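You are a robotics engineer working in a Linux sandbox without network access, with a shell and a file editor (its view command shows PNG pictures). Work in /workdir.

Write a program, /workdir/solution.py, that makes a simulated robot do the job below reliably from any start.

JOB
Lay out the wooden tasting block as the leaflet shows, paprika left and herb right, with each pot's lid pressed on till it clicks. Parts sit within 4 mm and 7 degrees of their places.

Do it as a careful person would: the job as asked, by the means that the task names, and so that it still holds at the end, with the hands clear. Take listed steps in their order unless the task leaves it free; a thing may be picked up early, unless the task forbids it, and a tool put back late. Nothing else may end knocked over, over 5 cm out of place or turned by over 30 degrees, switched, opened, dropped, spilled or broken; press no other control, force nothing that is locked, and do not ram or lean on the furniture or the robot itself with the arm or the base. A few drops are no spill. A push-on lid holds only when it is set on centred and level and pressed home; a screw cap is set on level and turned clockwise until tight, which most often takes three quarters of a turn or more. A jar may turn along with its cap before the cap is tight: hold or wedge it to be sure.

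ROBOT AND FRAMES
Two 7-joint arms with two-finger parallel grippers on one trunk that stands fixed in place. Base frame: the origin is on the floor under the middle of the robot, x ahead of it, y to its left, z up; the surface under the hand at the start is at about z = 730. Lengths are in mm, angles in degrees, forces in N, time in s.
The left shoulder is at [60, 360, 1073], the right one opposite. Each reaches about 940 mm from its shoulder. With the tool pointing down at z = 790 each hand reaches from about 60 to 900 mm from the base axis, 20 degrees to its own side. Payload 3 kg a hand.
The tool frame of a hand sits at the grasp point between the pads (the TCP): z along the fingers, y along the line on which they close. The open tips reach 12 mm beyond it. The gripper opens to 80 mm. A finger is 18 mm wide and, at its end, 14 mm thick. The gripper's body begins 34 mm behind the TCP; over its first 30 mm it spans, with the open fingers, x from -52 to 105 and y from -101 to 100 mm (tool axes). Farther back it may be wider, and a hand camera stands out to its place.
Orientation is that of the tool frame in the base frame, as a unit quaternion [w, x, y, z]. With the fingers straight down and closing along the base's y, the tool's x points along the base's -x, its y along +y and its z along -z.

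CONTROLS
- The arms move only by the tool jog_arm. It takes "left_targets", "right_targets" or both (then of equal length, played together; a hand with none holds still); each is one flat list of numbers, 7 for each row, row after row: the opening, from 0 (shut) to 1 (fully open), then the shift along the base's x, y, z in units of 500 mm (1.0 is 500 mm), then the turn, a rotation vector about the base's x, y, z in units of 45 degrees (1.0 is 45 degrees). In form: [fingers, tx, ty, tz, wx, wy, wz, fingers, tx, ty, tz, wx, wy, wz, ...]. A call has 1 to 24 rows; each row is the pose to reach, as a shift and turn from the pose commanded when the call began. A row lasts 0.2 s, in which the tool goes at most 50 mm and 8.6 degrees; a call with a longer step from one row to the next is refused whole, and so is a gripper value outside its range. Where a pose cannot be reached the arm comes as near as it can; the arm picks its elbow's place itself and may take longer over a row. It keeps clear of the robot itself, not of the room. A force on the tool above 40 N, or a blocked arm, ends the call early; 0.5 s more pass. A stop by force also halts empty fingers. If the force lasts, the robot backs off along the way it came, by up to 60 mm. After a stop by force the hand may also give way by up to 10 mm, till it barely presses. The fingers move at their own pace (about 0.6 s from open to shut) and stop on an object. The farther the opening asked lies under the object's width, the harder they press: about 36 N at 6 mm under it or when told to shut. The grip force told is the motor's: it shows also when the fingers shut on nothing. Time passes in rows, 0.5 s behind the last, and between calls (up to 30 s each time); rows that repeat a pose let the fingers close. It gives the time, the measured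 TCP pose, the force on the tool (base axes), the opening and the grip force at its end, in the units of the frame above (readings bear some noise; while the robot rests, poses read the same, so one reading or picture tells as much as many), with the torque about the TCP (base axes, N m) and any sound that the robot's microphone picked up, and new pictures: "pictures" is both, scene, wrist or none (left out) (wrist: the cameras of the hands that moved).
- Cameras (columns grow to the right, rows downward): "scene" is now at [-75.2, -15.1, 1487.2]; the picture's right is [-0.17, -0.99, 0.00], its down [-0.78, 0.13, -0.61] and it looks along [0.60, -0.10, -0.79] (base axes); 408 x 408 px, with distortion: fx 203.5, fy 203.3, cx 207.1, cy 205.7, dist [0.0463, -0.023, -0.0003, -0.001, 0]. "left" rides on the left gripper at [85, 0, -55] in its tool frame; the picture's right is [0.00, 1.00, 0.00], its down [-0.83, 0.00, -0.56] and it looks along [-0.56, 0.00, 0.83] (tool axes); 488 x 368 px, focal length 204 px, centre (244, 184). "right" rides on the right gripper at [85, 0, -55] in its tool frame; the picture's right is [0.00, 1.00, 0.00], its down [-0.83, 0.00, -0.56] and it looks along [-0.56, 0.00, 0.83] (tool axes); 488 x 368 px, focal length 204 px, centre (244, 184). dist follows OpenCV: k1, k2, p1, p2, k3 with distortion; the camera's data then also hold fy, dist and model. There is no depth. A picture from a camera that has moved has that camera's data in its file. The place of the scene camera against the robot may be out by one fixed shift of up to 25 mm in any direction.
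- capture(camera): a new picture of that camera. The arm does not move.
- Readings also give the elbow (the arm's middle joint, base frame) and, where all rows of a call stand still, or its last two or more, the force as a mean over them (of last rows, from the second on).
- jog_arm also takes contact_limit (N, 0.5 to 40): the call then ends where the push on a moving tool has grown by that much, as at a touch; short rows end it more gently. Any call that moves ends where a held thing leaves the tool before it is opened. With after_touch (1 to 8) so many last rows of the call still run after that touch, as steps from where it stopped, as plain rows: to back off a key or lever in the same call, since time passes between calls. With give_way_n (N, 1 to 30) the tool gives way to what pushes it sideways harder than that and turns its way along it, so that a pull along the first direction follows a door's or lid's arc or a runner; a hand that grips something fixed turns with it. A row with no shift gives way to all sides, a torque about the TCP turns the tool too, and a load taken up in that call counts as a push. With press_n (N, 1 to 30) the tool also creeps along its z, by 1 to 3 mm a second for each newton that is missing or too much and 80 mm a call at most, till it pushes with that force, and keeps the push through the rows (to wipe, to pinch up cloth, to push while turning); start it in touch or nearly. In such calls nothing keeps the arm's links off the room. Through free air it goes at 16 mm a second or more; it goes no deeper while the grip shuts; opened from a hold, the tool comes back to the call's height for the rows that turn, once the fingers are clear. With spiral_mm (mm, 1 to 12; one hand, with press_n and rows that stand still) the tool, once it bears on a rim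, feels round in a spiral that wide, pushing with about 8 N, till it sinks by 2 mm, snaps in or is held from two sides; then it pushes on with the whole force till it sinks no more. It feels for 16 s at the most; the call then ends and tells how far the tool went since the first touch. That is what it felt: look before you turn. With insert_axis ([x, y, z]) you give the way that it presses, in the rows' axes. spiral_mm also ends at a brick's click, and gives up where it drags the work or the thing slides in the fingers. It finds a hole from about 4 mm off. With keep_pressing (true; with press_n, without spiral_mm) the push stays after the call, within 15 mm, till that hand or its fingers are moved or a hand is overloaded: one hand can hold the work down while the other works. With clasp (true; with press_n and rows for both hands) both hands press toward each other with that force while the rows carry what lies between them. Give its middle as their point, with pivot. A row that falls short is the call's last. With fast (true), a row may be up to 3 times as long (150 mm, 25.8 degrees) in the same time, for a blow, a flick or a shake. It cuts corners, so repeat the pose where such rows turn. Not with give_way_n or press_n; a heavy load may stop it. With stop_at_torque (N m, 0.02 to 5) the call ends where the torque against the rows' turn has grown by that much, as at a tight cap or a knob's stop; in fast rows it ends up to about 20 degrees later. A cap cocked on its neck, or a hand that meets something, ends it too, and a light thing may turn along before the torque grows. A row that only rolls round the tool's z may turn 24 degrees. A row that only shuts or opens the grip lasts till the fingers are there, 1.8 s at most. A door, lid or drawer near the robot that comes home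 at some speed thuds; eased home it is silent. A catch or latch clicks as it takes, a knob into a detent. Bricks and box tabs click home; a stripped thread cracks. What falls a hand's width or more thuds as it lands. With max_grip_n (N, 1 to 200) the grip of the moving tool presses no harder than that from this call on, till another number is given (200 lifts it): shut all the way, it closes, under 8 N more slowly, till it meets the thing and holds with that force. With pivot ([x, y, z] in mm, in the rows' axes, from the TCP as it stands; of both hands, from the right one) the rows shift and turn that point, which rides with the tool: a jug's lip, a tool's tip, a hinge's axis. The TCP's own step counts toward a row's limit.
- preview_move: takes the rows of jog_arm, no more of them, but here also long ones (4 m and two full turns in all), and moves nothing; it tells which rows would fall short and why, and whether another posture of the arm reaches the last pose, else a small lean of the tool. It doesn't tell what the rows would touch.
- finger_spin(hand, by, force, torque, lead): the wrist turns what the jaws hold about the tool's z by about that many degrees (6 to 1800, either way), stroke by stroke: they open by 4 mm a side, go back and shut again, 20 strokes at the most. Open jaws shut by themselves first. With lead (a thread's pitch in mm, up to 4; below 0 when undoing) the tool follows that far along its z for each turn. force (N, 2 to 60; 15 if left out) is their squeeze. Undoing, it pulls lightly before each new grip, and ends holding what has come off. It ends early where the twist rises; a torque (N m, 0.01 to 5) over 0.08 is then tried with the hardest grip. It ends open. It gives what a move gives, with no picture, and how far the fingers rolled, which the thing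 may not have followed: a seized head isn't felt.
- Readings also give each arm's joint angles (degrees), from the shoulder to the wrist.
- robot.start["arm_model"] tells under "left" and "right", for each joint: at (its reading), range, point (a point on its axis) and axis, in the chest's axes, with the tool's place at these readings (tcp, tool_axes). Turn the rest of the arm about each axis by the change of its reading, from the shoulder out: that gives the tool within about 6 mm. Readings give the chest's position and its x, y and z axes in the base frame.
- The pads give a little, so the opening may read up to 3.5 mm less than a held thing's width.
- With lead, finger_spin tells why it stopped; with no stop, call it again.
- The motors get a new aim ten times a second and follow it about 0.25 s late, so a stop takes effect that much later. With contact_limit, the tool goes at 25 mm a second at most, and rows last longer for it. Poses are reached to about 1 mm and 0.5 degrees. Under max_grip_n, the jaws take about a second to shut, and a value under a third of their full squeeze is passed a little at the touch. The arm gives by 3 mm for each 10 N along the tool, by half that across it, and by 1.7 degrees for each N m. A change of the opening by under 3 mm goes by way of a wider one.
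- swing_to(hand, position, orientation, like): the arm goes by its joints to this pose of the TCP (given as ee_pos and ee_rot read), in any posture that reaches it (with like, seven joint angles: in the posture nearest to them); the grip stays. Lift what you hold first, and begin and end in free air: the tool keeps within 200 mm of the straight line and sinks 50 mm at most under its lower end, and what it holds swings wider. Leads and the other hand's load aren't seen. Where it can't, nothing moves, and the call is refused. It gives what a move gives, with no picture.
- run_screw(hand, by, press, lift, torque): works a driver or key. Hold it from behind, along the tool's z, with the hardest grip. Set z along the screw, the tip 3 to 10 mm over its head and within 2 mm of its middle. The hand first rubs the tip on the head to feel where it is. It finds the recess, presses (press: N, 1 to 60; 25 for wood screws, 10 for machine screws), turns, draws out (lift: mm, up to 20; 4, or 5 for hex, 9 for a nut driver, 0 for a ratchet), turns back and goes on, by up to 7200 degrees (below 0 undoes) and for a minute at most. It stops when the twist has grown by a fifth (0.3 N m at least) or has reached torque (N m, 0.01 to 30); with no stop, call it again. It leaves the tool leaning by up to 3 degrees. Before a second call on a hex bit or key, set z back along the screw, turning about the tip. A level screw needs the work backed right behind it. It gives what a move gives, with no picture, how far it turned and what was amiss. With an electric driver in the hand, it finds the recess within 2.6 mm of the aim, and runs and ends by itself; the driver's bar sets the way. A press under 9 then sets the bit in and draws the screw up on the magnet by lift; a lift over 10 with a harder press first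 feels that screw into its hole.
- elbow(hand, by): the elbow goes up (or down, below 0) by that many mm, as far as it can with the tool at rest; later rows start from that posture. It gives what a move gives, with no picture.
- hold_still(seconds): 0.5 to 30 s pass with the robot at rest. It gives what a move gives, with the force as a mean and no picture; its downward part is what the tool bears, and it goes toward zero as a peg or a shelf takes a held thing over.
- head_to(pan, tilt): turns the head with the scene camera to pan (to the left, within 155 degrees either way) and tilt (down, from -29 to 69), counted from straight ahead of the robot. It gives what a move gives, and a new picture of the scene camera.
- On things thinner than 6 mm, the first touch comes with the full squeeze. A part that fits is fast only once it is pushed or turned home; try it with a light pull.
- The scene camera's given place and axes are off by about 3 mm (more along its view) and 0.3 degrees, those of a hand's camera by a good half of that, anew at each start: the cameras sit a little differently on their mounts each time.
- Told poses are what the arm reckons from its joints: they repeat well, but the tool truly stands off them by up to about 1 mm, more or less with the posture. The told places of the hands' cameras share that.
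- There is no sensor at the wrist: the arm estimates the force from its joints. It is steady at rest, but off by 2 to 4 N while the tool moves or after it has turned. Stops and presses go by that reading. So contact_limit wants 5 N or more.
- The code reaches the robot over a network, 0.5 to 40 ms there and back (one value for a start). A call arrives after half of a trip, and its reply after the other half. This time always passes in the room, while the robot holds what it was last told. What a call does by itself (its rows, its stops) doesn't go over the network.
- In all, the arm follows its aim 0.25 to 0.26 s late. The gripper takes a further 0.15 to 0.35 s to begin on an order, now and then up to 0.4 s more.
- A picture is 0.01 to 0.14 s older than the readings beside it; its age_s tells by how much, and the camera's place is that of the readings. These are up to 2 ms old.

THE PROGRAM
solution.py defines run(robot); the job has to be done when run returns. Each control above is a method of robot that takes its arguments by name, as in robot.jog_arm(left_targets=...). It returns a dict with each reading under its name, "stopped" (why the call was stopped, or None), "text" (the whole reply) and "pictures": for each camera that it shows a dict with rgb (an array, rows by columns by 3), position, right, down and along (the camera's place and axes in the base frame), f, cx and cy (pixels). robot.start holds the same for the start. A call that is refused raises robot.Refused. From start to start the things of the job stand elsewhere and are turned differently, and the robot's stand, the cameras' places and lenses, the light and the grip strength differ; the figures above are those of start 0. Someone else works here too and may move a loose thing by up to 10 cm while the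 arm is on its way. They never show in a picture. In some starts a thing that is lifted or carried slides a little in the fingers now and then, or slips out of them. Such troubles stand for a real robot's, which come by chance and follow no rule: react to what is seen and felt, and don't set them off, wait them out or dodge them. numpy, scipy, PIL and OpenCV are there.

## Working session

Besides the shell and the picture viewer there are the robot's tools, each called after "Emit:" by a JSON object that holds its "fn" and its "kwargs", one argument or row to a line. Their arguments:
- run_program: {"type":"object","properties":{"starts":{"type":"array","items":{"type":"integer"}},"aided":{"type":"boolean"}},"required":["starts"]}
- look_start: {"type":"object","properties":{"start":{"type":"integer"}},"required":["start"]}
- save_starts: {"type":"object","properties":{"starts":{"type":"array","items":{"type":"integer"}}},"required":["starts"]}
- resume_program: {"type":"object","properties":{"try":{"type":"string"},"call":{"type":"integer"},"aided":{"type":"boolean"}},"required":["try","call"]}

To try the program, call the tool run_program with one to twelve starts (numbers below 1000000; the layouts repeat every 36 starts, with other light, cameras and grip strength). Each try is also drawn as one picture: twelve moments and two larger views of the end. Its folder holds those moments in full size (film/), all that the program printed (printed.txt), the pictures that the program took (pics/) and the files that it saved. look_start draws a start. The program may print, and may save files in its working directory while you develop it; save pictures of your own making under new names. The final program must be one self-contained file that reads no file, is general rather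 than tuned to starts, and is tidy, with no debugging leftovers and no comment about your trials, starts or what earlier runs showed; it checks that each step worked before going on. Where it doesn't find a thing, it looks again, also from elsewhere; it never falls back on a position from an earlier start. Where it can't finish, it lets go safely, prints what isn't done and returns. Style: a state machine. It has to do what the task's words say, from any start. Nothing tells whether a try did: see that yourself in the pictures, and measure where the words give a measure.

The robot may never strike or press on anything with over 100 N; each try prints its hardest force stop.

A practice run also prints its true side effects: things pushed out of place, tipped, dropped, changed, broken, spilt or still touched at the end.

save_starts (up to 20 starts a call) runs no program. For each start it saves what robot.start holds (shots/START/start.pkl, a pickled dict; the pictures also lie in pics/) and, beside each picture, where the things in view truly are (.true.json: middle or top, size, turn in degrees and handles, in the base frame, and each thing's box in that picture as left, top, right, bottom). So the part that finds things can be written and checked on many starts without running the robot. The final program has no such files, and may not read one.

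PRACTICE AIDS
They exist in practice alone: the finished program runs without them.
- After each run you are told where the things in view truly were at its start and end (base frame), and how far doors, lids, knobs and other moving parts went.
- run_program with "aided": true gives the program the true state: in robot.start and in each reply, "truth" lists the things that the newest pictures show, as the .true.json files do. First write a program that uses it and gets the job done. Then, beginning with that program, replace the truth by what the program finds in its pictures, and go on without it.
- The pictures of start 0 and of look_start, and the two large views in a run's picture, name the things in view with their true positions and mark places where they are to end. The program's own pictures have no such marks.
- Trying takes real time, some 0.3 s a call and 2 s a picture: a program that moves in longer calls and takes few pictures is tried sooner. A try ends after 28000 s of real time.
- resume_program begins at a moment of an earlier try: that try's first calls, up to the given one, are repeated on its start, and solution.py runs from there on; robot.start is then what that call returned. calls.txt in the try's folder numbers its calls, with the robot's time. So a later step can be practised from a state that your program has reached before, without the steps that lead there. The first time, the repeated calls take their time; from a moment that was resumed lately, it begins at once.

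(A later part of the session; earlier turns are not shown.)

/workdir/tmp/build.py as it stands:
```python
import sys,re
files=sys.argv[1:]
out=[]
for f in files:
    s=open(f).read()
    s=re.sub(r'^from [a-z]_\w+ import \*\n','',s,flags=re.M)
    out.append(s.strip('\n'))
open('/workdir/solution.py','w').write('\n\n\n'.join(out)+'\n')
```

View /workdir/tmp/v.png

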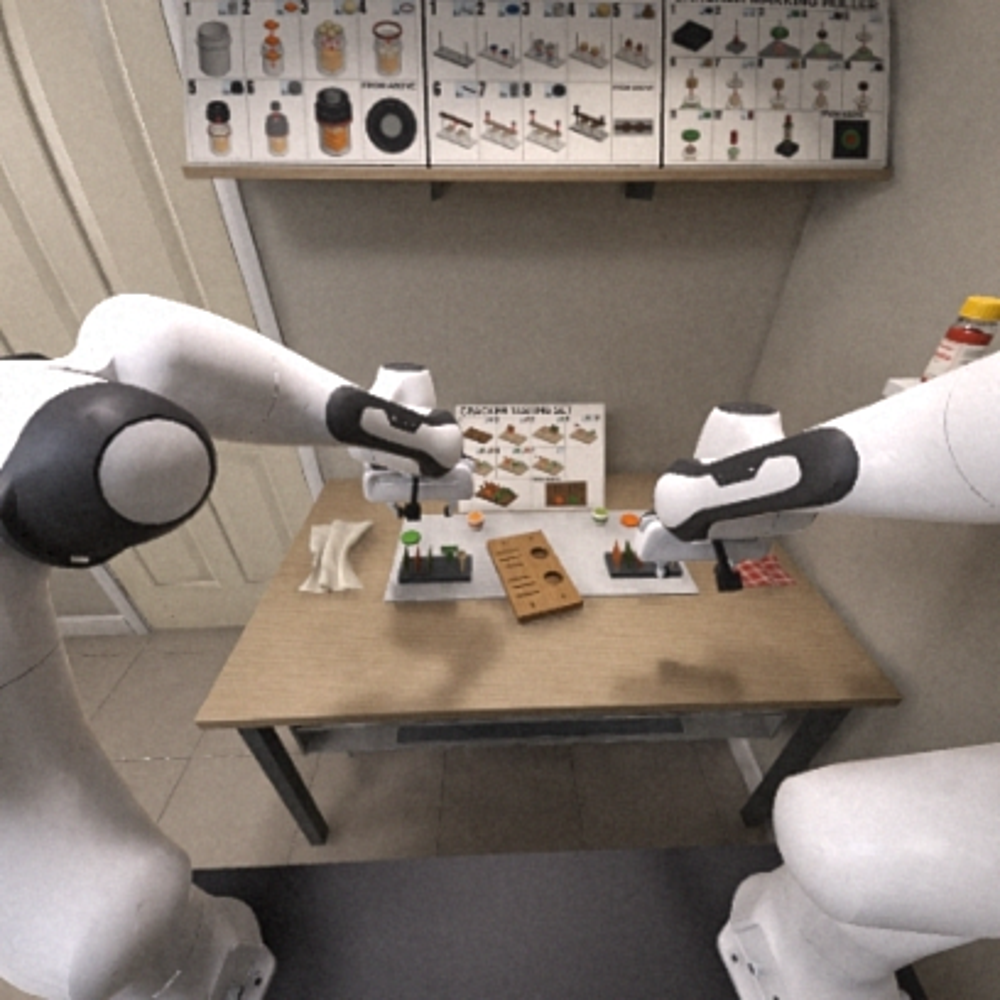

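```bash
cd /workdir && wc -l src/*.py tmp/build.py && cat src/a_geometry.py
```

```text
  263 src/a_geometry.py
  147 src/b_motion.py
  146 src/c_plan.py
  281 src/d_vision.py
  169 src/e_scene.py
    8 tmp/build.py
 1014 total
"""Lay out the cracker tasting block as its leaflet shows.

Lengths are in mm and angles in degrees. A pose is a 4 x 4 matrix. A part's frame has its origin in the
middle of its foot; the frame of the block or of a holder has it in the middle of the top face, with x to
the right and y to the back as the leaflet draws them.
"""
from collections import Counter
from copy import copy
from dataclasses import dataclass, field, replace

import cv2
import numpy as np
from scipy.ndimage import gaussian_filter1d, maximum_filter, maximum_filter1d
from scipy.spatial.transform import Rotation

HANDS = ("left", "right")
FLAVOURS = ("paprika", "herb")

# ---------------------------------------------------------------------------------------------- the set

TABLE_Z, BOARD_Z = 730.0, 740.0
BOARD_SIZE = (720.0, 320.0)
BLOCK_SIZE = (260.0, 150.0, 24.0)
HOLDER_SIZE = (170.0, 75.0, 20.0)
THIN, ROUND = ("cracker", "sign", "spoon"), ("pot", "lid")

# Openings in the block's herb half (the paprika half mirrors it) and in a holder: x, y, width, length.
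BLOCK_OPENINGS = {"cracker": [(22, 35, 4.6, 56.6), (48, 35, 4.6, 56.6), (74, 35, 4.6, 56.6)],
                  "sign": [(108, 35, 15.2, 5.2)], "pot": [(45, -38, 45.7, 45.7)], "spoon": [(104, -38, 9.2, 9.2)]}
HOLDER_OPENINGS = {"cracker": [(-67, 0, 4.6, 56.6), (-39, 0, 4.6, 56.6), (-11, 0, 4.6, 56.6)],
                   "sign": [(34, 18, 15.2, 5.2)], "spoon": [(67, -18, 9.2, 9.2)]}
POT_HEIGHT = 38.0
# How deep a part goes into the block or a holder, and a lid on to its pot.
DEPTH = {"block": 18.0, "holder": 16.0, "pot": 7.0}

# The leaflet's steps after the first, which is the block itself.
STEPS = [("cracker", "paprika"), ("cracker", "herb"), ("sign", "paprika"), ("sign", "herb"), ("pot", "paprika"),
         ("pot", "herb"), ("lid", "paprika"), ("lid", "herb"), ("spoon", "paprika"), ("spoon", "herb")]


# ---------------------------------------------------------------------------------------------- poses

def turn(axis, angle):
    pose = np.eye(4)
    pose[:3, :3] = Rotation.from_euler(axis, angle, degrees=True).as_matrix()
    return pose


def shift(x=0.0, y=0.0, z=0.0):
    pose = np.eye(4)
    pose[:3, 3] = x, y, z
    return pose


def planar(x, y, z, yaw):
    return shift(x, y, z) @ turn("z", yaw)


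def inverse(pose):
    return np.linalg.inv(pose)


def apply(pose, points):
    return np.asarray(points, float) @ pose[:3, :3].T + pose[:3, 3]


def unit(vectors):
    return vectors / np.maximum(np.linalg.norm(vectors, axis=-1, keepdims=True), 1e-9)


def wrap(angle):
    return (angle + 180.0) % 360.0 - 180.0


def yaw_of(pose):
    return np.degrees(np.arctan2(pose[1, 0], pose[0, 0]))


def rotation_between(start, end):
    return Rotation.from_matrix(end[:3, :3] @ start[:3, :3].T).as_rotvec(degrees=True)


def lean_of(pose):
    return np.degrees(np.arccos(np.clip(pose[2, 2], -1, 1)))


def distance(a, b):
    return float(np.linalg.norm(a[:3, 3] - b[:3, 3]))


def tool_pose(position, yaw=0.0, tilt=0.0):
    """Fingers down, with the camera behind them when facing along yaw; tilt swings the tips ahead."""
    return planar(*position, yaw) @ turn("y", 180.0 - tilt)


def tool_angles(pose):
    yaw = np.degrees(np.arctan2(-pose[0, 1], pose[1, 1]))
    fingers = turn("z", -yaw)[:3, :3] @ pose[:3, 2]
    return yaw, np.degrees(np.arctan2(fingers[0], -fingers[2]))


def box_points(low, high, spacing=5.0):
    """Points on the faces of a box."""
    axes = [np.linspace(a, b, int(np.ceil((b - a) / spacing)) + 1) for a, b in zip(low, high)]
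    grid = np.stack(np.meshgrid(*axes, indexing="ij"), -1).reshape(-1, 3)
    return grid[(np.isclose(grid, low) | np.isclose(grid, high)).any(1)]


def cylinder_points(radius, low, high, spacing=4.0):
    angles = np.linspace(0, 2 * np.pi, max(8, int(2 * np.pi * radius / spacing)), endpoint=False)
    ring = np.c_[np.cos(angles), np.sin(angles), np.zeros_like(angles)] * radius
    return np.vstack([ring + [0, 0, z] for z in np.linspace(low, high, int((high - low) / spacing) + 2)])


def leaflet_points():
    """The leaflet's leaning face, in the frame of the board that it stands behind."""
    across, up = np.meshgrid(np.linspace(-215, 215, 44), np.linspace(0, 1, 31))
    return np.c_[across.ravel(), 174 + 135 * up.ravel(), -10 + 268 * up.ravel()]


def slab_box(size):
    return (-size[0] / 2, -size[1] / 2, -size[2]), (size[0] / 2, size[1] / 2, 0)


# Each kind of thing as boxes (low and high corner), and as the points that a hand must keep clear of.
BOXES = {"board": [], "block": [slab_box(BLOCK_SIZE)], "holder": [slab_box(HOLDER_SIZE)],
         "cracker": [((-1.6, -27, 0), (1.6, 27, 67))],
         "sign": [((-7, -2, 0), (7, 2, 40)), ((-21, -2, 40), (21, 2, 64))],
         "spoon": [((-4, -4, 0), (4, 4, 58)), ((-10.5, -4, 60), (10.5, 3, 76)), ((-4, -4, 76), (4, 0, 82))],
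         "pot": [((-20, -20, 0), (20, 20, 38))], "lid": [((-24, -24, 0), (24, 24, 12))]}
POINTS = {"board": leaflet_points(), "pot": cylinder_points(22, 0, 38), "lid": cylinder_points(25.5, 0, 12),
          **{kind: box_points(*BOXES[kind][0], 7.0) for kind in ("block", "holder")},
          **{kind: np.vstack([box_points(*box, 4.0) for box in BOXES[kind]]) for kind in THIN}}


# ---------------------------------------------------------------------------------------------- the arms

def gripper_boxes(opening):
    """The hand as boxes in the tool frame: low corners, high corners, and how many of them are fingers."""
    half = opening / 2
    fingers = [((-9.5, half, -8), (9.5, half + 14.5, 12)), ((-10, half + 6, -12), (10, half + 17.5, -8)),
               ((-11, half + 8, -17), (11, half + 21, -12)), ((-13, half + 9, -34), (13, half + 27, -17))]
    fingers += [((a[0], -b[1], a[2]), (b[0], -a[1], b[2])) for a, b in fingers]
    body = [((-19, -102, -52), (19, 102, -34)), ((-31, -105, -125), (31, 105, -50)),
            ((72, -19, -86), (108, 19, -46)), ((25, -9, -102), (80, 9, -64)), ((-54, -19, -88), (-28, 19, -42)),
            ((-75, -75, -270), (75, 75, -115))]
    low, high = np.array(fingers + body, float).transpose(1, 0, 2)
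    return low, high, len(fingers)


def box_gaps(points, low, high):
    """The distance from each box to the nearest point."""
    if not len(points):
        return np.full(len(low), np.inf)
    outside = np.maximum(low[:, None] - points, points - high[:, None])
    return (np.linalg.norm(np.maximum(outside, 0), axis=2) + np.minimum(outside.max(2), 0)).min(1)


def gripper_gaps(pose, opening, points, floor):
    """The room that the fingers and the body of a hand leave to the points, and the body to the floor."""
    low, high, count = gripper_boxes(opening)
    local = apply(inverse(pose), points)
    gaps = box_gaps(local[(np.abs(local[:, :2]) < 140).all(1) & (local[:, 2] < 45)], low, high)
    up = pose[2, :3]
    lowest = pose[2, 3] + np.minimum(low * up, high * up).sum(1)
    return gaps[:count].min(), min(gaps[count:].min(), lowest[count:].min() - floor)


class Kinematics:
    """One arm's joints. Postures keep the elbow swung inward, away from the walls and shelves."""

    SWIVEL = 22.0

    def __init__(self, model, chest):
        self.rest = np.array(model["at"], float)
        self.limits = np.array(model["range"], float)
        self.points = apply(chest, model["point"])
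        self.axes = unit(np.array(model["axis"], float) @ chest[:3, :3].T)
        self.tool = shift(*apply(chest, model["tcp"]))
        self.tool[:3, :3] = chest[:3, :3] @ Rotation.from_matrix(np.array(model["tool_axes"]).T).as_matrix()
        self.shoulder = self.points[0]
        self.inward = -np.sign(self.shoulder[1])
        self.solved = {}
        wrist = self.points[4] - self.tool[:3, 3]
        self.wrist_back = -wrist @ self.tool[:3, 2]
        self.wrist_aside = np.sqrt(wrist @ wrist - self.wrist_back ** 2)
        self.span = np.linalg.norm(self.points[3] - self.shoulder) + np.linalg.norm(self.points[4] - self.points[3])

    def spare_reach(self, pose):
        """How far the arm is from being fully stretched at this pose."""
        direction = pose[:3, 2]
        home = self.shoulder - pose[:3, 3] + self.wrist_back * direction
        return self.span - np.linalg.norm(home - self.wrist_aside * unit(home - (home @ direction) * direction))

    def forward(self, joints):
        """The tool's pose, and each joint's point and axis."""
        turns = Rotation.from_rotvec(self.axes * (joints - self.rest)[:, None], degrees=True).as_matrix()
        chain, link = np.eye(4), np.eye(4)
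        points, axes = np.empty((7, 3)), np.empty((7, 3))
        for i, (point, rotation) in enumerate(zip(self.points, turns)):
            points[i], axes[i] = chain[:3, :3] @ point + chain[:3, 3], chain[:3, :3] @ self.axes[i]
            link[:3, :3], link[:3, 3] = rotation, point - rotation @ point
            chain = chain @ link
        return chain @ self.tool, points, axes

    def elbow_axes(self, wrist):
        along = unit(wrist - self.shoulder)
        side = unit(np.cross([0, 0, 1.0], along))
        return side * self.inward, np.cross(along, side)

    def swivel(self, joints):
        _, points, _ = self.forward(joints)
        side, up = self.elbow_axes(points[4])
        return np.degrees(np.arctan2((points[3] - self.shoulder) @ side, (points[3] - self.shoulder) @ up))

    def solve(self, pose):
        """Joint angles for a pose, or None where it is out of reach."""
        key = tuple(np.round(np.r_[pose[:3, 3], 100 * pose[:3, 2]]))
        if key not in self.solved:
            self.solved[key] = self.aim(pose[:3, 3], pose[:3, 2])
        if self.solved[key] is None:
            return None
        joints = self.solved[key].copy()
        reached, _, axes = self.forward(joints)
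        middle = self.limits[6].mean()
        joints[6] = middle + wrap(joints[6] + rotation_between(reached, pose) @ axes[6] - middle)
        return joints

    def aim(self, position, direction):
        """The first six joints bring the fingers to a position and direction; the last only rolls them."""
        ahead = position - self.shoulder
        bearing = np.degrees(np.arctan2(ahead[1] * self.inward, ahead[0]))
        joints = np.array([bearing + 35, 40, -40, 100, 25, 55, 0], float)
        swivel = np.radians(self.SWIVEL)
        for _ in range(40):
            pose, points, axes = self.forward(joints)
            side, up = self.elbow_axes(points[4])
            normal = side * np.cos(swivel) - up * np.sin(swivel)
            error = np.r_[(position - pose[:3, 3]) / 300, direction - pose[:3, 2],
                          (self.shoulder - points[3]) @ normal / 300]
            if np.abs(error).max() < 5e-4:
                return joints if joints[3] > 30 else None
            share = (points[3] - self.shoulder) @ (points[4] - self.shoulder) / np.sum((points[4] - self.shoulder) ** 2)
            moves = np.cross(axes, points[3] - points) * (np.arange(7) < 3)[:, None]
            moves -= share * np.cross(axes, points[4] - points) * (np.arange(7) < 4)[:, None]
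            jacobian = np.c_[np.cross(axes, pose[:3, 3] - points) / 300, np.cross(axes, pose[:3, 2]),
                             moves @ normal / 300][:6].T
            step = np.degrees(np.linalg.solve(jacobian.T @ jacobian + 1e-5 * np.eye(6), jacobian.T @ error))
            joints[:6] += step * min(1.0, 20.0 / np.abs(step).max())
        return None

    def slack(self, joints):
        return np.minimum(joints - self.limits[:, 0], self.limits[:, 1] - joints).min()

    def strain(self, pose):
        """What a pose costs: nothing when it is easy, more near a limit, infinity when out of reach."""
        joints = self.solve(pose) if self.spare_reach(pose) > 3 else None
        if joints is None:
            return np.inf
        slack = self.slack(joints)
        if slack < 10 or joints[3] < 39:
            return np.inf
        return max(0.0, 25 - slack) * 0.6 + max(0.0, 58 - joints[3]) * 0.8
```

```bash
cd /workdir && cat src/b_motion.py && cat src/c_plan.py && cat tmp/build.py
```

```text
from a_geometry import *

PARKING = {"left": (400.0, 500.0, 910.0), "right": (400.0, -500.0, 910.0)}


class Setback(Exception):
    """A step did not work out as planned."""


class Body:
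    """The robot and its newest readings."""

    def __init__(self, robot):
        self.robot = robot
        self.reading = robot.start
        chest = shift(*robot.start["chest position"])
        chest[:3, :3] = Rotation.from_matrix(np.array(robot.start["chest axes"]).T).as_matrix()
        self.arms = {name: Arm(self, name, Kinematics(robot.start["arm_model"][name], chest)) for name in HANDS}

    def call(self, control, **arguments):
        try:
            reply = getattr(self.robot, control)(**arguments)
        except self.robot.Refused as refusal:
            raise Setback(f"{control} was refused: {refusal}") from refusal
        self.reading = {**self.reading, **reply}
        return reply


class Arm:
    TRAVEL_Z = 900.0

    def __init__(self, body, name, kinematics):
        self.body, self.name, self.kinematics = body, name, kinematics
        self.asked_opening = 80.0
        self.aim = self.pose
        self.parking = tool_pose(PARKING[name])
        self.mount = np.eye(4)

    @property
    def pose(self):
        w, x, y, z = self.body.reading[self.name + "_ee_rot"]
        pose = shift(*self.body.reading[self.name + "_ee_pos"])
        pose[:3, :3] = Rotation.from_quat([x, y, z, w]).as_matrix()
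        return pose

    @property
    def joints(self):
        return np.array(self.body.reading[self.name + "_joint angles"], float)

    @property
    def opening(self):
        return self.body.reading[self.name + "_opening"]

    @property
    def parked(self):
        return distance(self.pose, self.parking) < 10

    def jog(self, poses, **options):
        """Pass through the poses, one a row, in one call. Rows count from the pose last asked for."""
        start, rows = self.aim, []
        for pose in poses:
            rows += [self.asked_opening / 80, *(pose[:3, 3] - start[:3, 3]) / 500, *rotation_between(start, pose) / 45]
        reply = self.body.call("jog_arm", **{self.name + "_targets": [float(v) for v in rows]}, **options)
        if "on the row's line" in (reply["stopped"] or ""):
            along = unit(poses[-1][:3, 3] - start[:3, 3])
            self.aim = shift(*along * (along @ (self.pose[:3, 3] - start[:3, 3]))) @ start
        else:
            self.aim = self.pose if reply["stopped"] or "press_n" in options else poses[-1]
        return reply

    def line(self, goal, step=25.0, **options):
        """Go straight to a nearby pose; the reply tells whether the move was stopped."""
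        start = self.aim
        spin = rotation_between(start, goal)
        count = min(23, int(max(distance(start, goal) / step, np.linalg.norm(spin) / 6)) + 1)
        poses = []
        for share in np.linspace(0, 1, count + 1)[1:]:
            pose = shift(*(start[:3, 3] + share * (goal[:3, 3] - start[:3, 3])))
            pose[:3, :3] = Rotation.from_rotvec(share * spin, degrees=True).as_matrix() @ start[:3, :3]
            poses.append(pose)
        return self.jog(poses + poses[-1:], **options)

    def go(self, goal, step=25.0, **options):
        """Go straight to a nearby pose through free air."""
        reply = self.line(goal, step, **options)
        if reply["stopped"]:
            raise Setback(f"the {self.name} hand was stopped: {reply['stopped']}")
        if distance(self.pose, goal) > 5:
            self.aim = self.pose
            raise Setback(f"the {self.name} hand fell short")

    def rise(self, height, step=20.0):
        if self.aim[2, 3] < height - 3:
            self.go(shift(z=height - self.aim[2, 3]) @ self.aim, step)

    def set_opening(self, opening, **options):
        self.asked_opening = opening
        return self.jog([self.aim], **options)

    def swing(self, joints, pose=None):
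        pose = self.kinematics.forward(joints)[0] if pose is None else pose
        x, y, z, w = Rotation.from_matrix(pose[:3, :3]).as_quat()
        reply = self.body.call("swing_to", hand=self.name, position=pose[:3, 3].tolist(),
                               orientation=[float(v) for v in (w, x, y, z)], like=[float(v) for v in joints])
        self.aim = self.pose if reply["stopped"] else pose
        if reply["stopped"]:
            raise Setback(f"the {self.name} arm was stopped: {reply['stopped']}")

    def unfold(self):
        """From any posture to one with the elbow ahead and inward, which all later moves keep."""
        self.swing(np.array([15.0 if self.name == "right" else 0.0, 12, 0, 104, 0, 64, 15]))
        self.swing(self.kinematics.solve(self.pose), self.pose)

    def route(self, goal):
        """Poses on the straight way to the goal, turning the way that the wrist allows, and their joint angles."""
        joints = self.kinematics.solve(goal)
        if joints is None:
            raise Setback(f"the {self.name} hand cannot reach that far")
        (yaw, tilt), (end_yaw, end_tilt) = tool_angles(self.pose), tool_angles(goal)
        change = wrap(end_yaw - yaw)
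        roll = (joints[6] - self.joints[6]) * np.sign(self.kinematics.forward(joints)[2][6, 2])
        first = np.r_[self.pose[:3, 3], yaw, tilt]
        last = np.r_[goal[:3, 3], yaw + change + 360 * round((roll - change) / 360), end_tilt]
        poses = [tool_pose(key[:3], *key[3:]) for key in np.linspace(first, last, 9)[1:-1]]
        return [(pose, self.kinematics.solve(pose)) for pose in poses] + [(goal, joints)]

    def keeps_to(self, way):
        """Whether one swing to the end of a way stays close to all of it."""
        end = way[-1][1]
        for share, (pose, _) in zip(np.linspace(0, 1, len(way) + 1)[1:], way[:-1]):
            passed = self.kinematics.forward(self.joints + share * (end - self.joints))[0]
            if distance(passed, pose) > 45 or passed[2, 3] < pose[2, 3] - 15 or passed[:3, 2] @ pose[:3, 2] < 0.99:
                return False
        return True

    def travel(self, goal):
        """Up to a height that clears everything, then across to the goal, which lies at least that high."""
        self.rise(self.TRAVEL_Z)
        way = self.route(goal)
        while way:
            stops = [i for i, (_, joints) in enumerate(way) if joints is not None and self.kinematics.slack(joints) > 4]
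            stop = max((i for i in stops if self.keeps_to(way[:i + 1])), default=min(stops, default=len(way) - 1))
            self.swing(way[stop][1], way[stop][0])
            way = way[stop + 1:]

    def above(self, pose):
        return shift(z=max(0.0, self.TRAVEL_Z - pose[2, 3])) @ pose
from e_scene import *

# Per kind: the height of the grasp point over the foot, and the openings to take hold, when held and to let go.
GRASP_HEIGHT = {"cracker": 59.0, "sign": 56.0, "spoon": 60.0, "pot": 33.0, "lid": 13.5}
OPEN_TO_TAKE = {"cracker": 13.0, "sign": 16.0, "spoon": 22.0, "pot": 58.0, "lid": 64.0}
OPEN_HOLDING = {"cracker": (1.0, 5.0), "sign": (1.5, 6.0), "spoon": (3.0, 10.0), "pot": (40.0, 46.0), "lid": (47.0, 53.0)}
OPEN_TO_LEAVE = {"cracker": 10.0, "sign": 12.0, "spoon": 17.0, "pot": 52.0, "lid": 58.0}


@dataclass(eq=False)
class Place:
    """Where a part is to stand, in the frame of the thing that takes it (the board, to set it down a while)."""
    kind: str
    flavour: str | None
    carrier: Thing
    local: np.ndarray
    tries: int = 0

    @property
    def pose(self):
        return self.carrier.pose @ self.local


@dataclass
class Transfer:
    """One hand takes a part to a place, with the tool at grasp in the part's frame, and spins it on the way."""
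    cost: float
    arm: object = None
    part: Thing = None
    place: Place = None
    grasp: np.ndarray = None
    spin: float = 0.0

    @property
    def take(self):
        return self.part.pose @ self.grasp

    @property
    def put(self):
        return self.place.pose @ turn("z", self.spin) @ self.grasp


def grasps(kind):
    """Ways to hold an upright part, the plainest first, each with what its oddness costs."""
    found = []
    if kind in ROUND:
        for tilt in (0, 8, -8, 16, -16, 24, -24, 32, -32, 40, -40, 46, -46):
            lean = np.radians(abs(tilt))
            tips = 12 * np.cos(lean) + 9.5 * np.sin(lean) - 12 if kind == "lid" else 0.0
            for extra, up, back in [(0, 0, 0), (8, 4, 0)] + [(10, 0, 6)] * (abs(tilt) > 30):
                pose = tool_pose((-back * np.sign(tilt), 0, GRASP_HEIGHT[kind] + tips + up), 0, tilt)
                found.append((abs(tilt) + extra, pose))
    else:
        asides = {"cracker": (0, 12, -12), "sign": (0, 9, -9), "spoon": (0,)}[kind]
        for yaw in (90, 270) if kind == "cracker" else (0, 180):
            for tilt in (0, 8, -8, 16, -16, 23, -23, 30, -30, 36, -36):
                for up in (0, 4, 8):
                    for aside in asides:
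                        pose = turn("z", yaw) @ tool_pose((aside, 0, GRASP_HEIGHT[kind] + up), 0, tilt)
                        found.append((abs(tilt) + 1.5 * up + abs(aside), pose))
    return sorted(found, key=lambda item: item[0])


GRASPS = {kind: grasps(kind) for kind in THIN + ROUND}
ANY_SPIN = [(0.0, spin) for spin in range(0, 360, 15)]


def pose_cost(arm, pose, opening, obstacles):
    """What it costs to bring the tool down to a pose; infinity where it would not get there untouched."""
    if arm.kinematics.spare_reach(pose) < 3:
        return np.inf
    fingers, body = gripper_gaps(pose, opening, obstacles, BOARD_Z)
    if fingers < 2 or body < 4:
        return np.inf
    return max(0.0, 4 - fingers) * 2 + max(0.0, 14 - body) * 1.5 + arm.kinematics.strain(pose)


def best_spin(arm, grasp, pose, spins, opening, obstacles):
    """The cheapest of some spins that make no difference to a part at a pose, and its cost."""
    ahead = np.degrees(np.arctan2(*(pose[:2, 3] - arm.kinematics.shoulder[:2])[::-1]))
    best = np.inf, None
    options = [(extra + 0.02 * abs(wrap(tool_angles(pose @ turn("z", spin) @ grasp)[0] - ahead)), spin)
               for extra, spin in spins]
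    for extra, spin in sorted(options):
        if extra < best[0]:
            cost = extra + pose_cost(arm, pose @ turn("z", spin) @ grasp, opening, obstacles)
            if cost < best[0]:
                best = cost, spin
    return best


def near(points, pose):
    return points[np.linalg.norm(points[:, :2] - pose[:2, 3], axis=1) < 200]


def spins_to_take(part):
    """A round part may be taken from any side, but a leaning one only by its two level sides."""
    if part.kind in THIN:
        return [(0.0, 0)]
    downhill = np.degrees(np.arctan2(part.pose[2, 1], part.pose[2, 0]))
    return ANY_SPIN if lean_of(part.pose) < 8 else [(0.0, downhill), (0.0, downhill + 180)]


def spins_to_leave(kind):
    return ANY_SPIN if kind in ROUND else [(0.0, 0)] + [(40.0, 180)] * (kind == "cracker")


def plan_direct(arms, part, place, obstacles, limit=np.inf):
    """The cheapest way to take a part to a place in one go; one without an arm if none is under the limit."""
    at_start, at_goal = near(obstacles, part.pose), near(obstacles, place.pose)
    best = Transfer(limit)
    for oddness, grasp in GRASPS[part.kind]:
        for arm in arms:
            cost = oddness + 3 * arm.parked
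            if cost < best.cost:
                taking, first = best_spin(arm, grasp, part.pose, spins_to_take(part), OPEN_TO_TAKE[part.kind], at_start)
                if cost + taking < best.cost:
                    leaving, last = best_spin(arm, grasp, place.pose, spins_to_leave(part.kind),
                                              OPEN_TO_LEAVE[part.kind], at_goal)
                    if cost + taking + leaving < best.cost:
                        best = Transfer(cost + taking + leaving, arm, part, place, turn("z", first) @ grasp, last - first)
    return best


def resting_places(scene, arms, part):
    """Free spots on the board for a round part, first those that both hands reach best."""
    obstacles = scene.obstacles(part)
    spots = [shift(x, y) for x, y, _ in patch(BOARD_SIZE[0] - 80, BOARD_SIZE[1] - 70, 0, 35)]
    places = [Place(part.kind, part.flavour, scene.board, spot) for spot in spots]
    places = [place for place in places if np.linalg.norm(obstacles[:, :2] - place.pose[:2, 3], axis=1).min() > 42]
    return sorted(places, key=lambda place: -min(arm.kinematics.spare_reach(tool_pose(place.pose[:3, 3])) for arm in arms))


def plan(scene, arms, part, place):
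    """The next transfer that brings a part to its place: straight there, or to a rest where it is easier to take."""
    obstacles = scene.obstacles(part)
    level = lean_of(part.pose) < 8 or part.kind in THIN
    best = plan_direct(arms, part, place, obstacles) if level else Transfer(np.inf)
    if part.kind in ROUND and best.cost > 45:
        for rest in resting_places(scene, arms, part)[:16]:
            onward = plan_direct(arms, Thing(part.kind, part.flavour, rest.pose), place, obstacles, best.cost - 25)
            if onward.arm:
                first = plan_direct(arms, part, rest, obstacles, 2 * (best.cost - 25 - onward.cost))
                if first.arm:
                    best = replace(first, cost=first.cost / 2 + 25 + onward.cost)
    return best
import sys,re
files=sys.argv[1:]
out=[]
for f in files:
    s=open(f).read()
    s=re.sub(r'^from [a-z]_\w+ import \*\n','',s,flags=re.M)
    out.append(s.strip('\n'))
open('/workdir/solution.py','w').write('\n\n\n'.join(out)+'\n')
```

```bash
cd /workdir && cat src/d_vision.py
```

```text
from a_geometry import *

UP = np.array([0, 0, 1.0])
GREY, BLUE, NOT_WOOD = np.full(3, 1 / 3), np.array([0, 0, 1.0]), np.array([-0.3, 0, 1.0])
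NOT_FLAVOUR = {"paprika": np.array([-0.75, 1.0, 0]), "herb": np.array([1.0, -0.7, 0])}


@dataclass
class Edges:
    """Points on a thing's edges, in its frame. Each has the directions along and across the edge, the normal of
    a face that must be turned to the camera for it to show, and a mix of colours that rises across it."""
    points: np.ndarray
    along: np.ndarray
    across: np.ndarray
    facing: np.ndarray
    mix: np.ndarray

    def __post_init__(self):
        for name, values in vars(self).items():
            setattr(self, name, np.broadcast_to(values, self.points.shape))

    def __add__(self, other):
        return Edges(*map(np.vstack, zip(vars(self).values(), vars(other).values())))

    def __getitem__(self, chosen):
        return Edges(*(values[chosen] for values in vars(self).values()))

    def moved(self, pose):
        directions = (values @ pose[:3, :3].T for values in (self.along, self.across, self.facing))
        return Edges(apply(pose, self.points), *directions, self.mix)


def circle(x, y, z, diameter, mix=GREY):
    angles = np.linspace(0, 2 * np.pi, int(np.clip(1.1 * diameter, 16, 44)), endpoint=False)
    outward = np.c_[np.cos(angles), np.sin(angles), np.zeros_like(angles)]
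    return Edges(outward * diameter / 2 + [x, y, z], np.cross(UP, outward), outward, UP, mix)


def rectangle(x, y, width, length, spacing, mix=GREY):
    points, outward = [], []
    for normal, depth, breadth in ((np.array([1.0, 0, 0]), width, length), (np.array([0, 1.0, 0]), length, width)):
        count = int((breadth - 3) / spacing) + 1
        for side in (normal, -normal):
            for offset in (np.arange(count) - (count - 1) / 2) * spacing:
                points.append(np.array([x, y, 0]) + side * depth / 2 + np.cross(UP, side) * offset)
                outward.append(side)
    return Edges(np.array(points), np.cross(UP, outward), np.array(outward), UP, mix)


@dataclass
class Looks:
    """How a thing shows: the edges on its top that give it away, more that help to measure it, and the
    turn after which its top looks the same."""
    top: Edges
    edges: Edges
    symmetry: float


def slab_looks(size, openings, mix, symmetry):
    """Dark openings, and an outline that stands out from the ground or is lighter than the wall below it."""
    outline = rectangle(0, 0, *size[:2], 5, mix)
    holes = [circle(x, y, 0, width) if width == length else rectangle(x, y, width, length, 5 if length > 20 else 2)
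             for x, y, width, length in openings]
    sides = replace(outline, facing=-outline.across) + replace(outline, facing=outline.across - 0.1 * UP, mix=-GREY)
    return Looks(sum(holes, outline), sum(holes, sides), symmetry)


def pot_looks():
    """The dip inside its white rim, and the coloured band round the wall."""
    dip, upper, lower = circle(0, 0, 38, 39.5, BLUE), circle(0, 0, 28, 43.6, BLUE), circle(0, 0, 18, 43.6, BLUE)
    band = replace(upper, across=UP, facing=upper.across) + replace(lower, across=-UP, facing=lower.across)
    return Looks(dip, dip + band, 0)


def lid_looks(mix):
    """The top edge where the wall is turned away, and the foot where the wall shows."""
    top, foot = circle(0, 0, 11.5, 50, mix), circle(0, 0, 0, 51, mix)
    return Looks(top, replace(top, facing=-top.across) + replace(foot, facing=foot.across), 0)


LOOKS = {
    ("board", None): Looks(*[rectangle(0, 0, *BOARD_SIZE, 12, -NOT_WOOD)] * 2, 180),
    ("block", None): slab_looks(BLOCK_SIZE, [(side * x, *rest) for kind in ("cracker", "sign", "spoon")
                                             for x, *rest in BLOCK_OPENINGS[kind] for side in (-1, 1)], NOT_WOOD, 360),
    ("holder", None): slab_looks(HOLDER_SIZE, sum(HOLDER_OPENINGS.values(), []), GREY, 360),
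    **{("pot", flavour): pot_looks() for flavour in FLAVOURS},
    **{("lid", flavour): lid_looks(NOT_FLAVOUR[flavour]) for flavour in FLAVOURS},
}


def nudge(values):
    """A shift and a turn, given as six numbers, as a pose."""
    pose = shift(*values[:3])
    pose[:3, :3] = Rotation.from_rotvec(values[3:6], degrees=True).as_matrix()
    return pose


def tint_distances(rgb):
    """For each tint, how many pixels it is from anywhere in the picture to the nearest pixel of that tint."""
    colours = cv2.GaussianBlur(rgb, (0, 0), 0.6) + 10
    level, ratios = colours.mean(2), np.log(colours[..., [0, 2]] / colours[..., 1:2])
    white = (level > 60) & (colours.max(2) < 250) & (np.abs(ratios[..., 0] - 0.04) < 0.14) & (ratios[..., 1] > -0.26)
    cast, bright = (np.median(ratios[white], 0), np.percentile(level[white], 90)) if white.any() else (0, 255)
    red, blue = np.moveaxis(ratios - cast, -1, 0)
    neutral = (np.abs(red) < 0.12) & (np.abs(blue) < 0.16)
    paprika = (red > 0.3) & (blue < -0.35) & (red - 0.35 * blue > 0.55)
    masks = {"paprika": paprika, "herb": (red < 0.05) & (red + blue < -0.3),
             "wood": (red > 0.08) & (blue < -0.15) & ~paprika,
             "dark": neutral & (level < 0.6 * bright), "white": neutral & (level > 0.35 * bright)}
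    return {tint: cv2.distanceTransform((~mask).astype(np.uint8), cv2.DIST_L2, 3) for tint, mask in masks.items()}


class View:
    """A picture of a hand's camera. A solid is a box that hides things: its pose, low corner and high corner."""

    def __init__(self, picture, arm, solids):
        self.rgb = picture["rgb"].astype(np.float32)
        self.tints = tint_distances(self.rgb)
        self.focal, self.centre = picture["f"], np.array([picture["cx"], picture["cy"]]) - 0.5
        axes = Rotation.from_matrix(np.c_[picture["right"], picture["down"], picture["along"]])
        self.pose = nudge(np.r_[picture["position"], axes.as_rotvec(degrees=True)]) @ arm.mount
        self.arm, self.solids = arm, solids

    @property
    def eye(self):
        return self.pose[:3, 3]

    def remounted(self, mount):
        view = copy(self)
        view.pose = self.pose @ mount
        return view

    def project(self, points):
        local = (points - self.eye) @ self.pose[:3, :3]
        return local[..., :2] / np.maximum(local[..., 2:], 1e-3) * self.focal + self.centre

    def sample(self, pixels):
        """The colours at a grid of pixel positions."""
        return cv2.remap(self.rgb, pixels.astype(np.float32), None, cv2.INTER_CUBIC, borderMode=cv2.BORDER_REPLICATE)

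    def tint_gaps(self, points, tint):
        """How far, in mm across the line of sight, each point is from anything of this tint."""
        height, width = self.rgb.shape[:2]
        pixels = np.round(self.project(points)).astype(int)
        gaps = self.tints[tint][pixels[..., 1].clip(0, height - 1), pixels[..., 0].clip(0, width - 1)]
        return gaps * ((points - self.eye) @ self.pose[:3, 2]) / self.focal

    def sees(self, points, solids=()):
        pixels = self.project(points)
        seen = ((pixels > 4) & (pixels < np.array(self.rgb.shape[1::-1]) - 5)).all(1)
        for pose, low, high in [*self.solids, *solids]:
            eye = apply(inverse(pose), self.eye)
            rays = (points[seen] - self.eye) @ pose[:3, :3] + 1e-9
            a, b = (low - eye) / rays, (high - eye) / rays
            enters, leaves = np.minimum(a, b).max(1), np.maximum(a, b).min(1)
            seen[seen] = (enters > leaves) | (enters > 1) | (leaves < 0)
        return seen

    def showing(self, edges, solids):
        return ((edges.facing * unit(self.eye - edges.points)).sum(1) > 0.03) & self.sees(edges.points, solids)

    def trace(self, edges, reach):
        """Look across each edge point, in quarters of a pixel out to reach: where it lies, the direction across,
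        and how clearly the colours step up at each place (1 is just clear)."""
        pixels = self.project(edges.points)
        along = unit(self.project(edges.points + 0.1 * edges.along) - pixels)
        normals = along[:, ::-1] * [1, -1]
        normals *= np.sign(((self.project(edges.points + 0.1 * edges.across) - pixels) * normals).sum(1))[:, None]
        lines = pixels[:, None] + np.arange(-reach - 4, reach + 4.1, 0.25)[:, None] * normals[:, None]
        colours = sum(self.sample(lines + side * along[:, None]) for side in (-1, 0, 1)) / 3
        profiles = (colours * edges.mix[:, None]).sum(2)
        steps = gaussian_filter1d(profiles, 2.5, order=1) - 0.7 * gaussian_filter1d(profiles, 7, order=1).clip(0)
        level = gaussian_filter1d(colours.mean(2), 12)
        return pixels, normals, (4 * steps / (0.8 + 0.02 * level))[:, 16:-16]


@dataclass
class Fit:
    """A thing's pose as the pictures show it. Of the edge points that should show, so many (count) and such
    a share (support) were found; doubt is the uncertainty of its place."""
    pose: np.ndarray
    mount: np.ndarray
    count: int = 0
    support: float = 0.0
    doubt: float = np.inf


class Sighting:
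    """The edges of a thing that some views should show, traced in their pictures."""

    def __init__(self, looks, pose, views, solids, reach):
        self.pose, self.views = pose, views
        edges = looks.edges.moved(pose)
        showing = [view.showing(edges, solids) for view in views]
        self.points = [looks.edges.points[chosen] for chosen in showing]
        traces = [view.trace(edges[chosen], reach) for view, chosen in zip(views, showing) if chosen.any()]
        nothing = np.zeros((0, 2)), np.zeros((0, 2)), np.zeros((0, int(8 * reach) + 1))
        self.pixels, self.normals, self.steps = map(np.vstack, zip(nothing, *traces))

    def slopes(self, count):
        """How far each point goes across its edge as the thing (six numbers) and the camera (six more) move."""
        columns = []
        for step in np.eye(12)[:count] * 1e-3:
            pixels = np.vstack([view.remounted(nudge(step[6:])).project(apply(self.pose @ nudge(step), points))
                                for view, points in zip(self.views, self.points)])
            columns.append(((pixels - self.pixels) * self.normals).sum(1) / 1e-3)
        return np.stack(columns, 1)

    def peaks(self):
        """For each point, how far away the clearest step lies, and whether it is clear."""
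        rows, places = np.arange(len(self.steps)), self.steps[:, 1:-1].argmax(1) + 1
        before, peak, after = (self.steps[rows, places + step] for step in (-1, 0, 1))
        places = places + 0.5 * np.clip((before - after) / (before - 2 * peak + after - 1e-9), -1, 1)
        return (places - self.steps.shape[1] // 2) / 4, peak >= np.maximum(np.maximum(before, after), 1)


def align(looks, pose, views, solids):
    """Of all poses within some millimetres and degrees, the one at which most edges are met."""
    sighting = Sighting(looks, pose, views, solids, 16)
    shifts, yaws = np.linspace(-9, 9, 25), np.linspace(-3, 3, 13) if looks.symmetry else [0.0]
    moves = np.stack(np.meshgrid(shifts, shifts, 0, 0, 0, yaws), -1).reshape(-1, 6).astype(np.float32)
    scores = -0.05 * (moves[:, :2] ** 2).sum(1) - 0.3 * moves[:, 5] ** 2
    for slopes, steps in zip(sighting.slopes(6).astype(np.float32), sighting.steps):
        worth = np.r_[0, np.log(maximum_filter1d(steps, 3).clip(0.7, 8) / 0.7), 0]
        scores += worth.take((moves @ slopes * 4 + len(worth) / 2).astype(int), mode="clip")
    return pose @ nudge(moves[scores.argmax()])


ON_LEVEL = (6.0, 6.0, 0.3, 0.01, 0.01, 3.0)
MOUNT_PLAY = (1.5, 1.5, 3.0, 0.25, 0.25, 0.25)


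def fit(looks, pose, views, solids=(), freedom=ON_LEVEL, reaches=(2, 1.5, 1.5)):
    """Move a pose until the thing's edges lie on those in the views. The freedom tells how far it is likely
    to be off; six more numbers let the camera move on its mount as well."""
    spread, start = np.array(freedom), align(looks, pose, views, solids)
    values = np.zeros(12)
    for reach in reaches:
        sighting = Sighting(looks, start @ nudge(values), [view.remounted(nudge(values[6:])) for view in views],
                            solids, reach)
        (misses, clear), slopes = sighting.peaks(), sighting.slopes(len(spread))
        if not clear.any():
            return Fit(pose, np.eye(4))
        for width in reach * np.array([1, 0.7, 0.5, 0.4, 0.4]):
            weights = clear / (1 + (misses / width) ** 2) ** 2
            information = slopes.T @ (slopes * weights[:, None]) + np.diag(spread ** -2.0)
            step = np.linalg.solve(information, slopes.T @ (weights * misses) - values[:len(spread)] / spread ** 2)
            values[:len(spread)] += step
            misses = misses - slopes @ step
    count = int((clear & (np.abs(misses) < 0.8)).sum())
    doubt = np.sqrt(np.linalg.eigvalsh(np.linalg.inv(information)[:2, :2]).max())
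    return Fit(start @ nudge(values), nudge(values[6:]), count, count / len(clear), doubt)


def search(looks, views, foot, area, count):
    """The likeliest poses of a thing at the height foot, within an area (low and high corner), from above."""
    top = looks.top
    cell = max(2.5, np.linalg.norm(top.points[:, :2], axis=1).max() / 45)
    radius = int(np.linalg.norm(top.points[:, :2], axis=1).max() / cell) + 2
    xs, ys = (np.arange(low - radius * cell, high + radius * cell, cell) for low, high in zip(*area))
    grid = np.stack(np.meshgrid(xs, ys, foot + top.points[0, 2], indexing="ij"), -1)[:, :, 0]
    rises, seen_by = np.zeros((2, len(xs), len(ys)), np.float32), 0
    for view in views:
        seen = view.sees(grid.reshape(-1, 3)).reshape(grid.shape[:2])
        seen = cv2.erode(seen.astype(np.uint8), np.ones((3, 3), np.uint8))
        colours = cv2.GaussianBlur(view.sample(view.project(grid)), (0, 0), 0.8)
        rise = np.array(np.gradient(colours @ top.mix[0])) / (10 + colours.mean(2))
        rises += seen * rise / (np.linalg.norm(rise, axis=0) + 0.05)
        seen_by = seen_by + seen
    rises /= np.maximum(seen_by, 1) ** 0.75
    best, best_yaw = np.full(grid.shape[:2], -np.inf), np.zeros(grid.shape[:2])
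    for yaw in np.arange(0, looks.symmetry or 1, 2.5):
        edges, kernels = top.moved(turn("z", yaw)), np.zeros((2, 2 * radius + 1, 2 * radius + 1), np.float32)
        rows, columns = np.round(edges.points[:, :2] / cell).astype(int).T + radius
        np.add.at(kernels, (slice(None), rows, columns), edges.across[:, :2].T)
        scores = sum(cv2.filter2D(*pair, borderType=cv2.BORDER_CONSTANT) for pair in zip(rises, (-1, -1), kernels))
        best, best_yaw = np.maximum(best, scores), np.where(scores > best, yaw, best_yaw)
    peaks = np.argwhere(best == maximum_filter(best, 9))
    peaks = peaks[((peaks >= radius) & (peaks < np.array(best.shape) - radius)).all(1)]
    peaks = peaks[np.argsort(-best[tuple(peaks.T)])[:count]]
    return [planar(xs[i], ys[j], foot, best_yaw[i, j]) for i, j in peaks]
```

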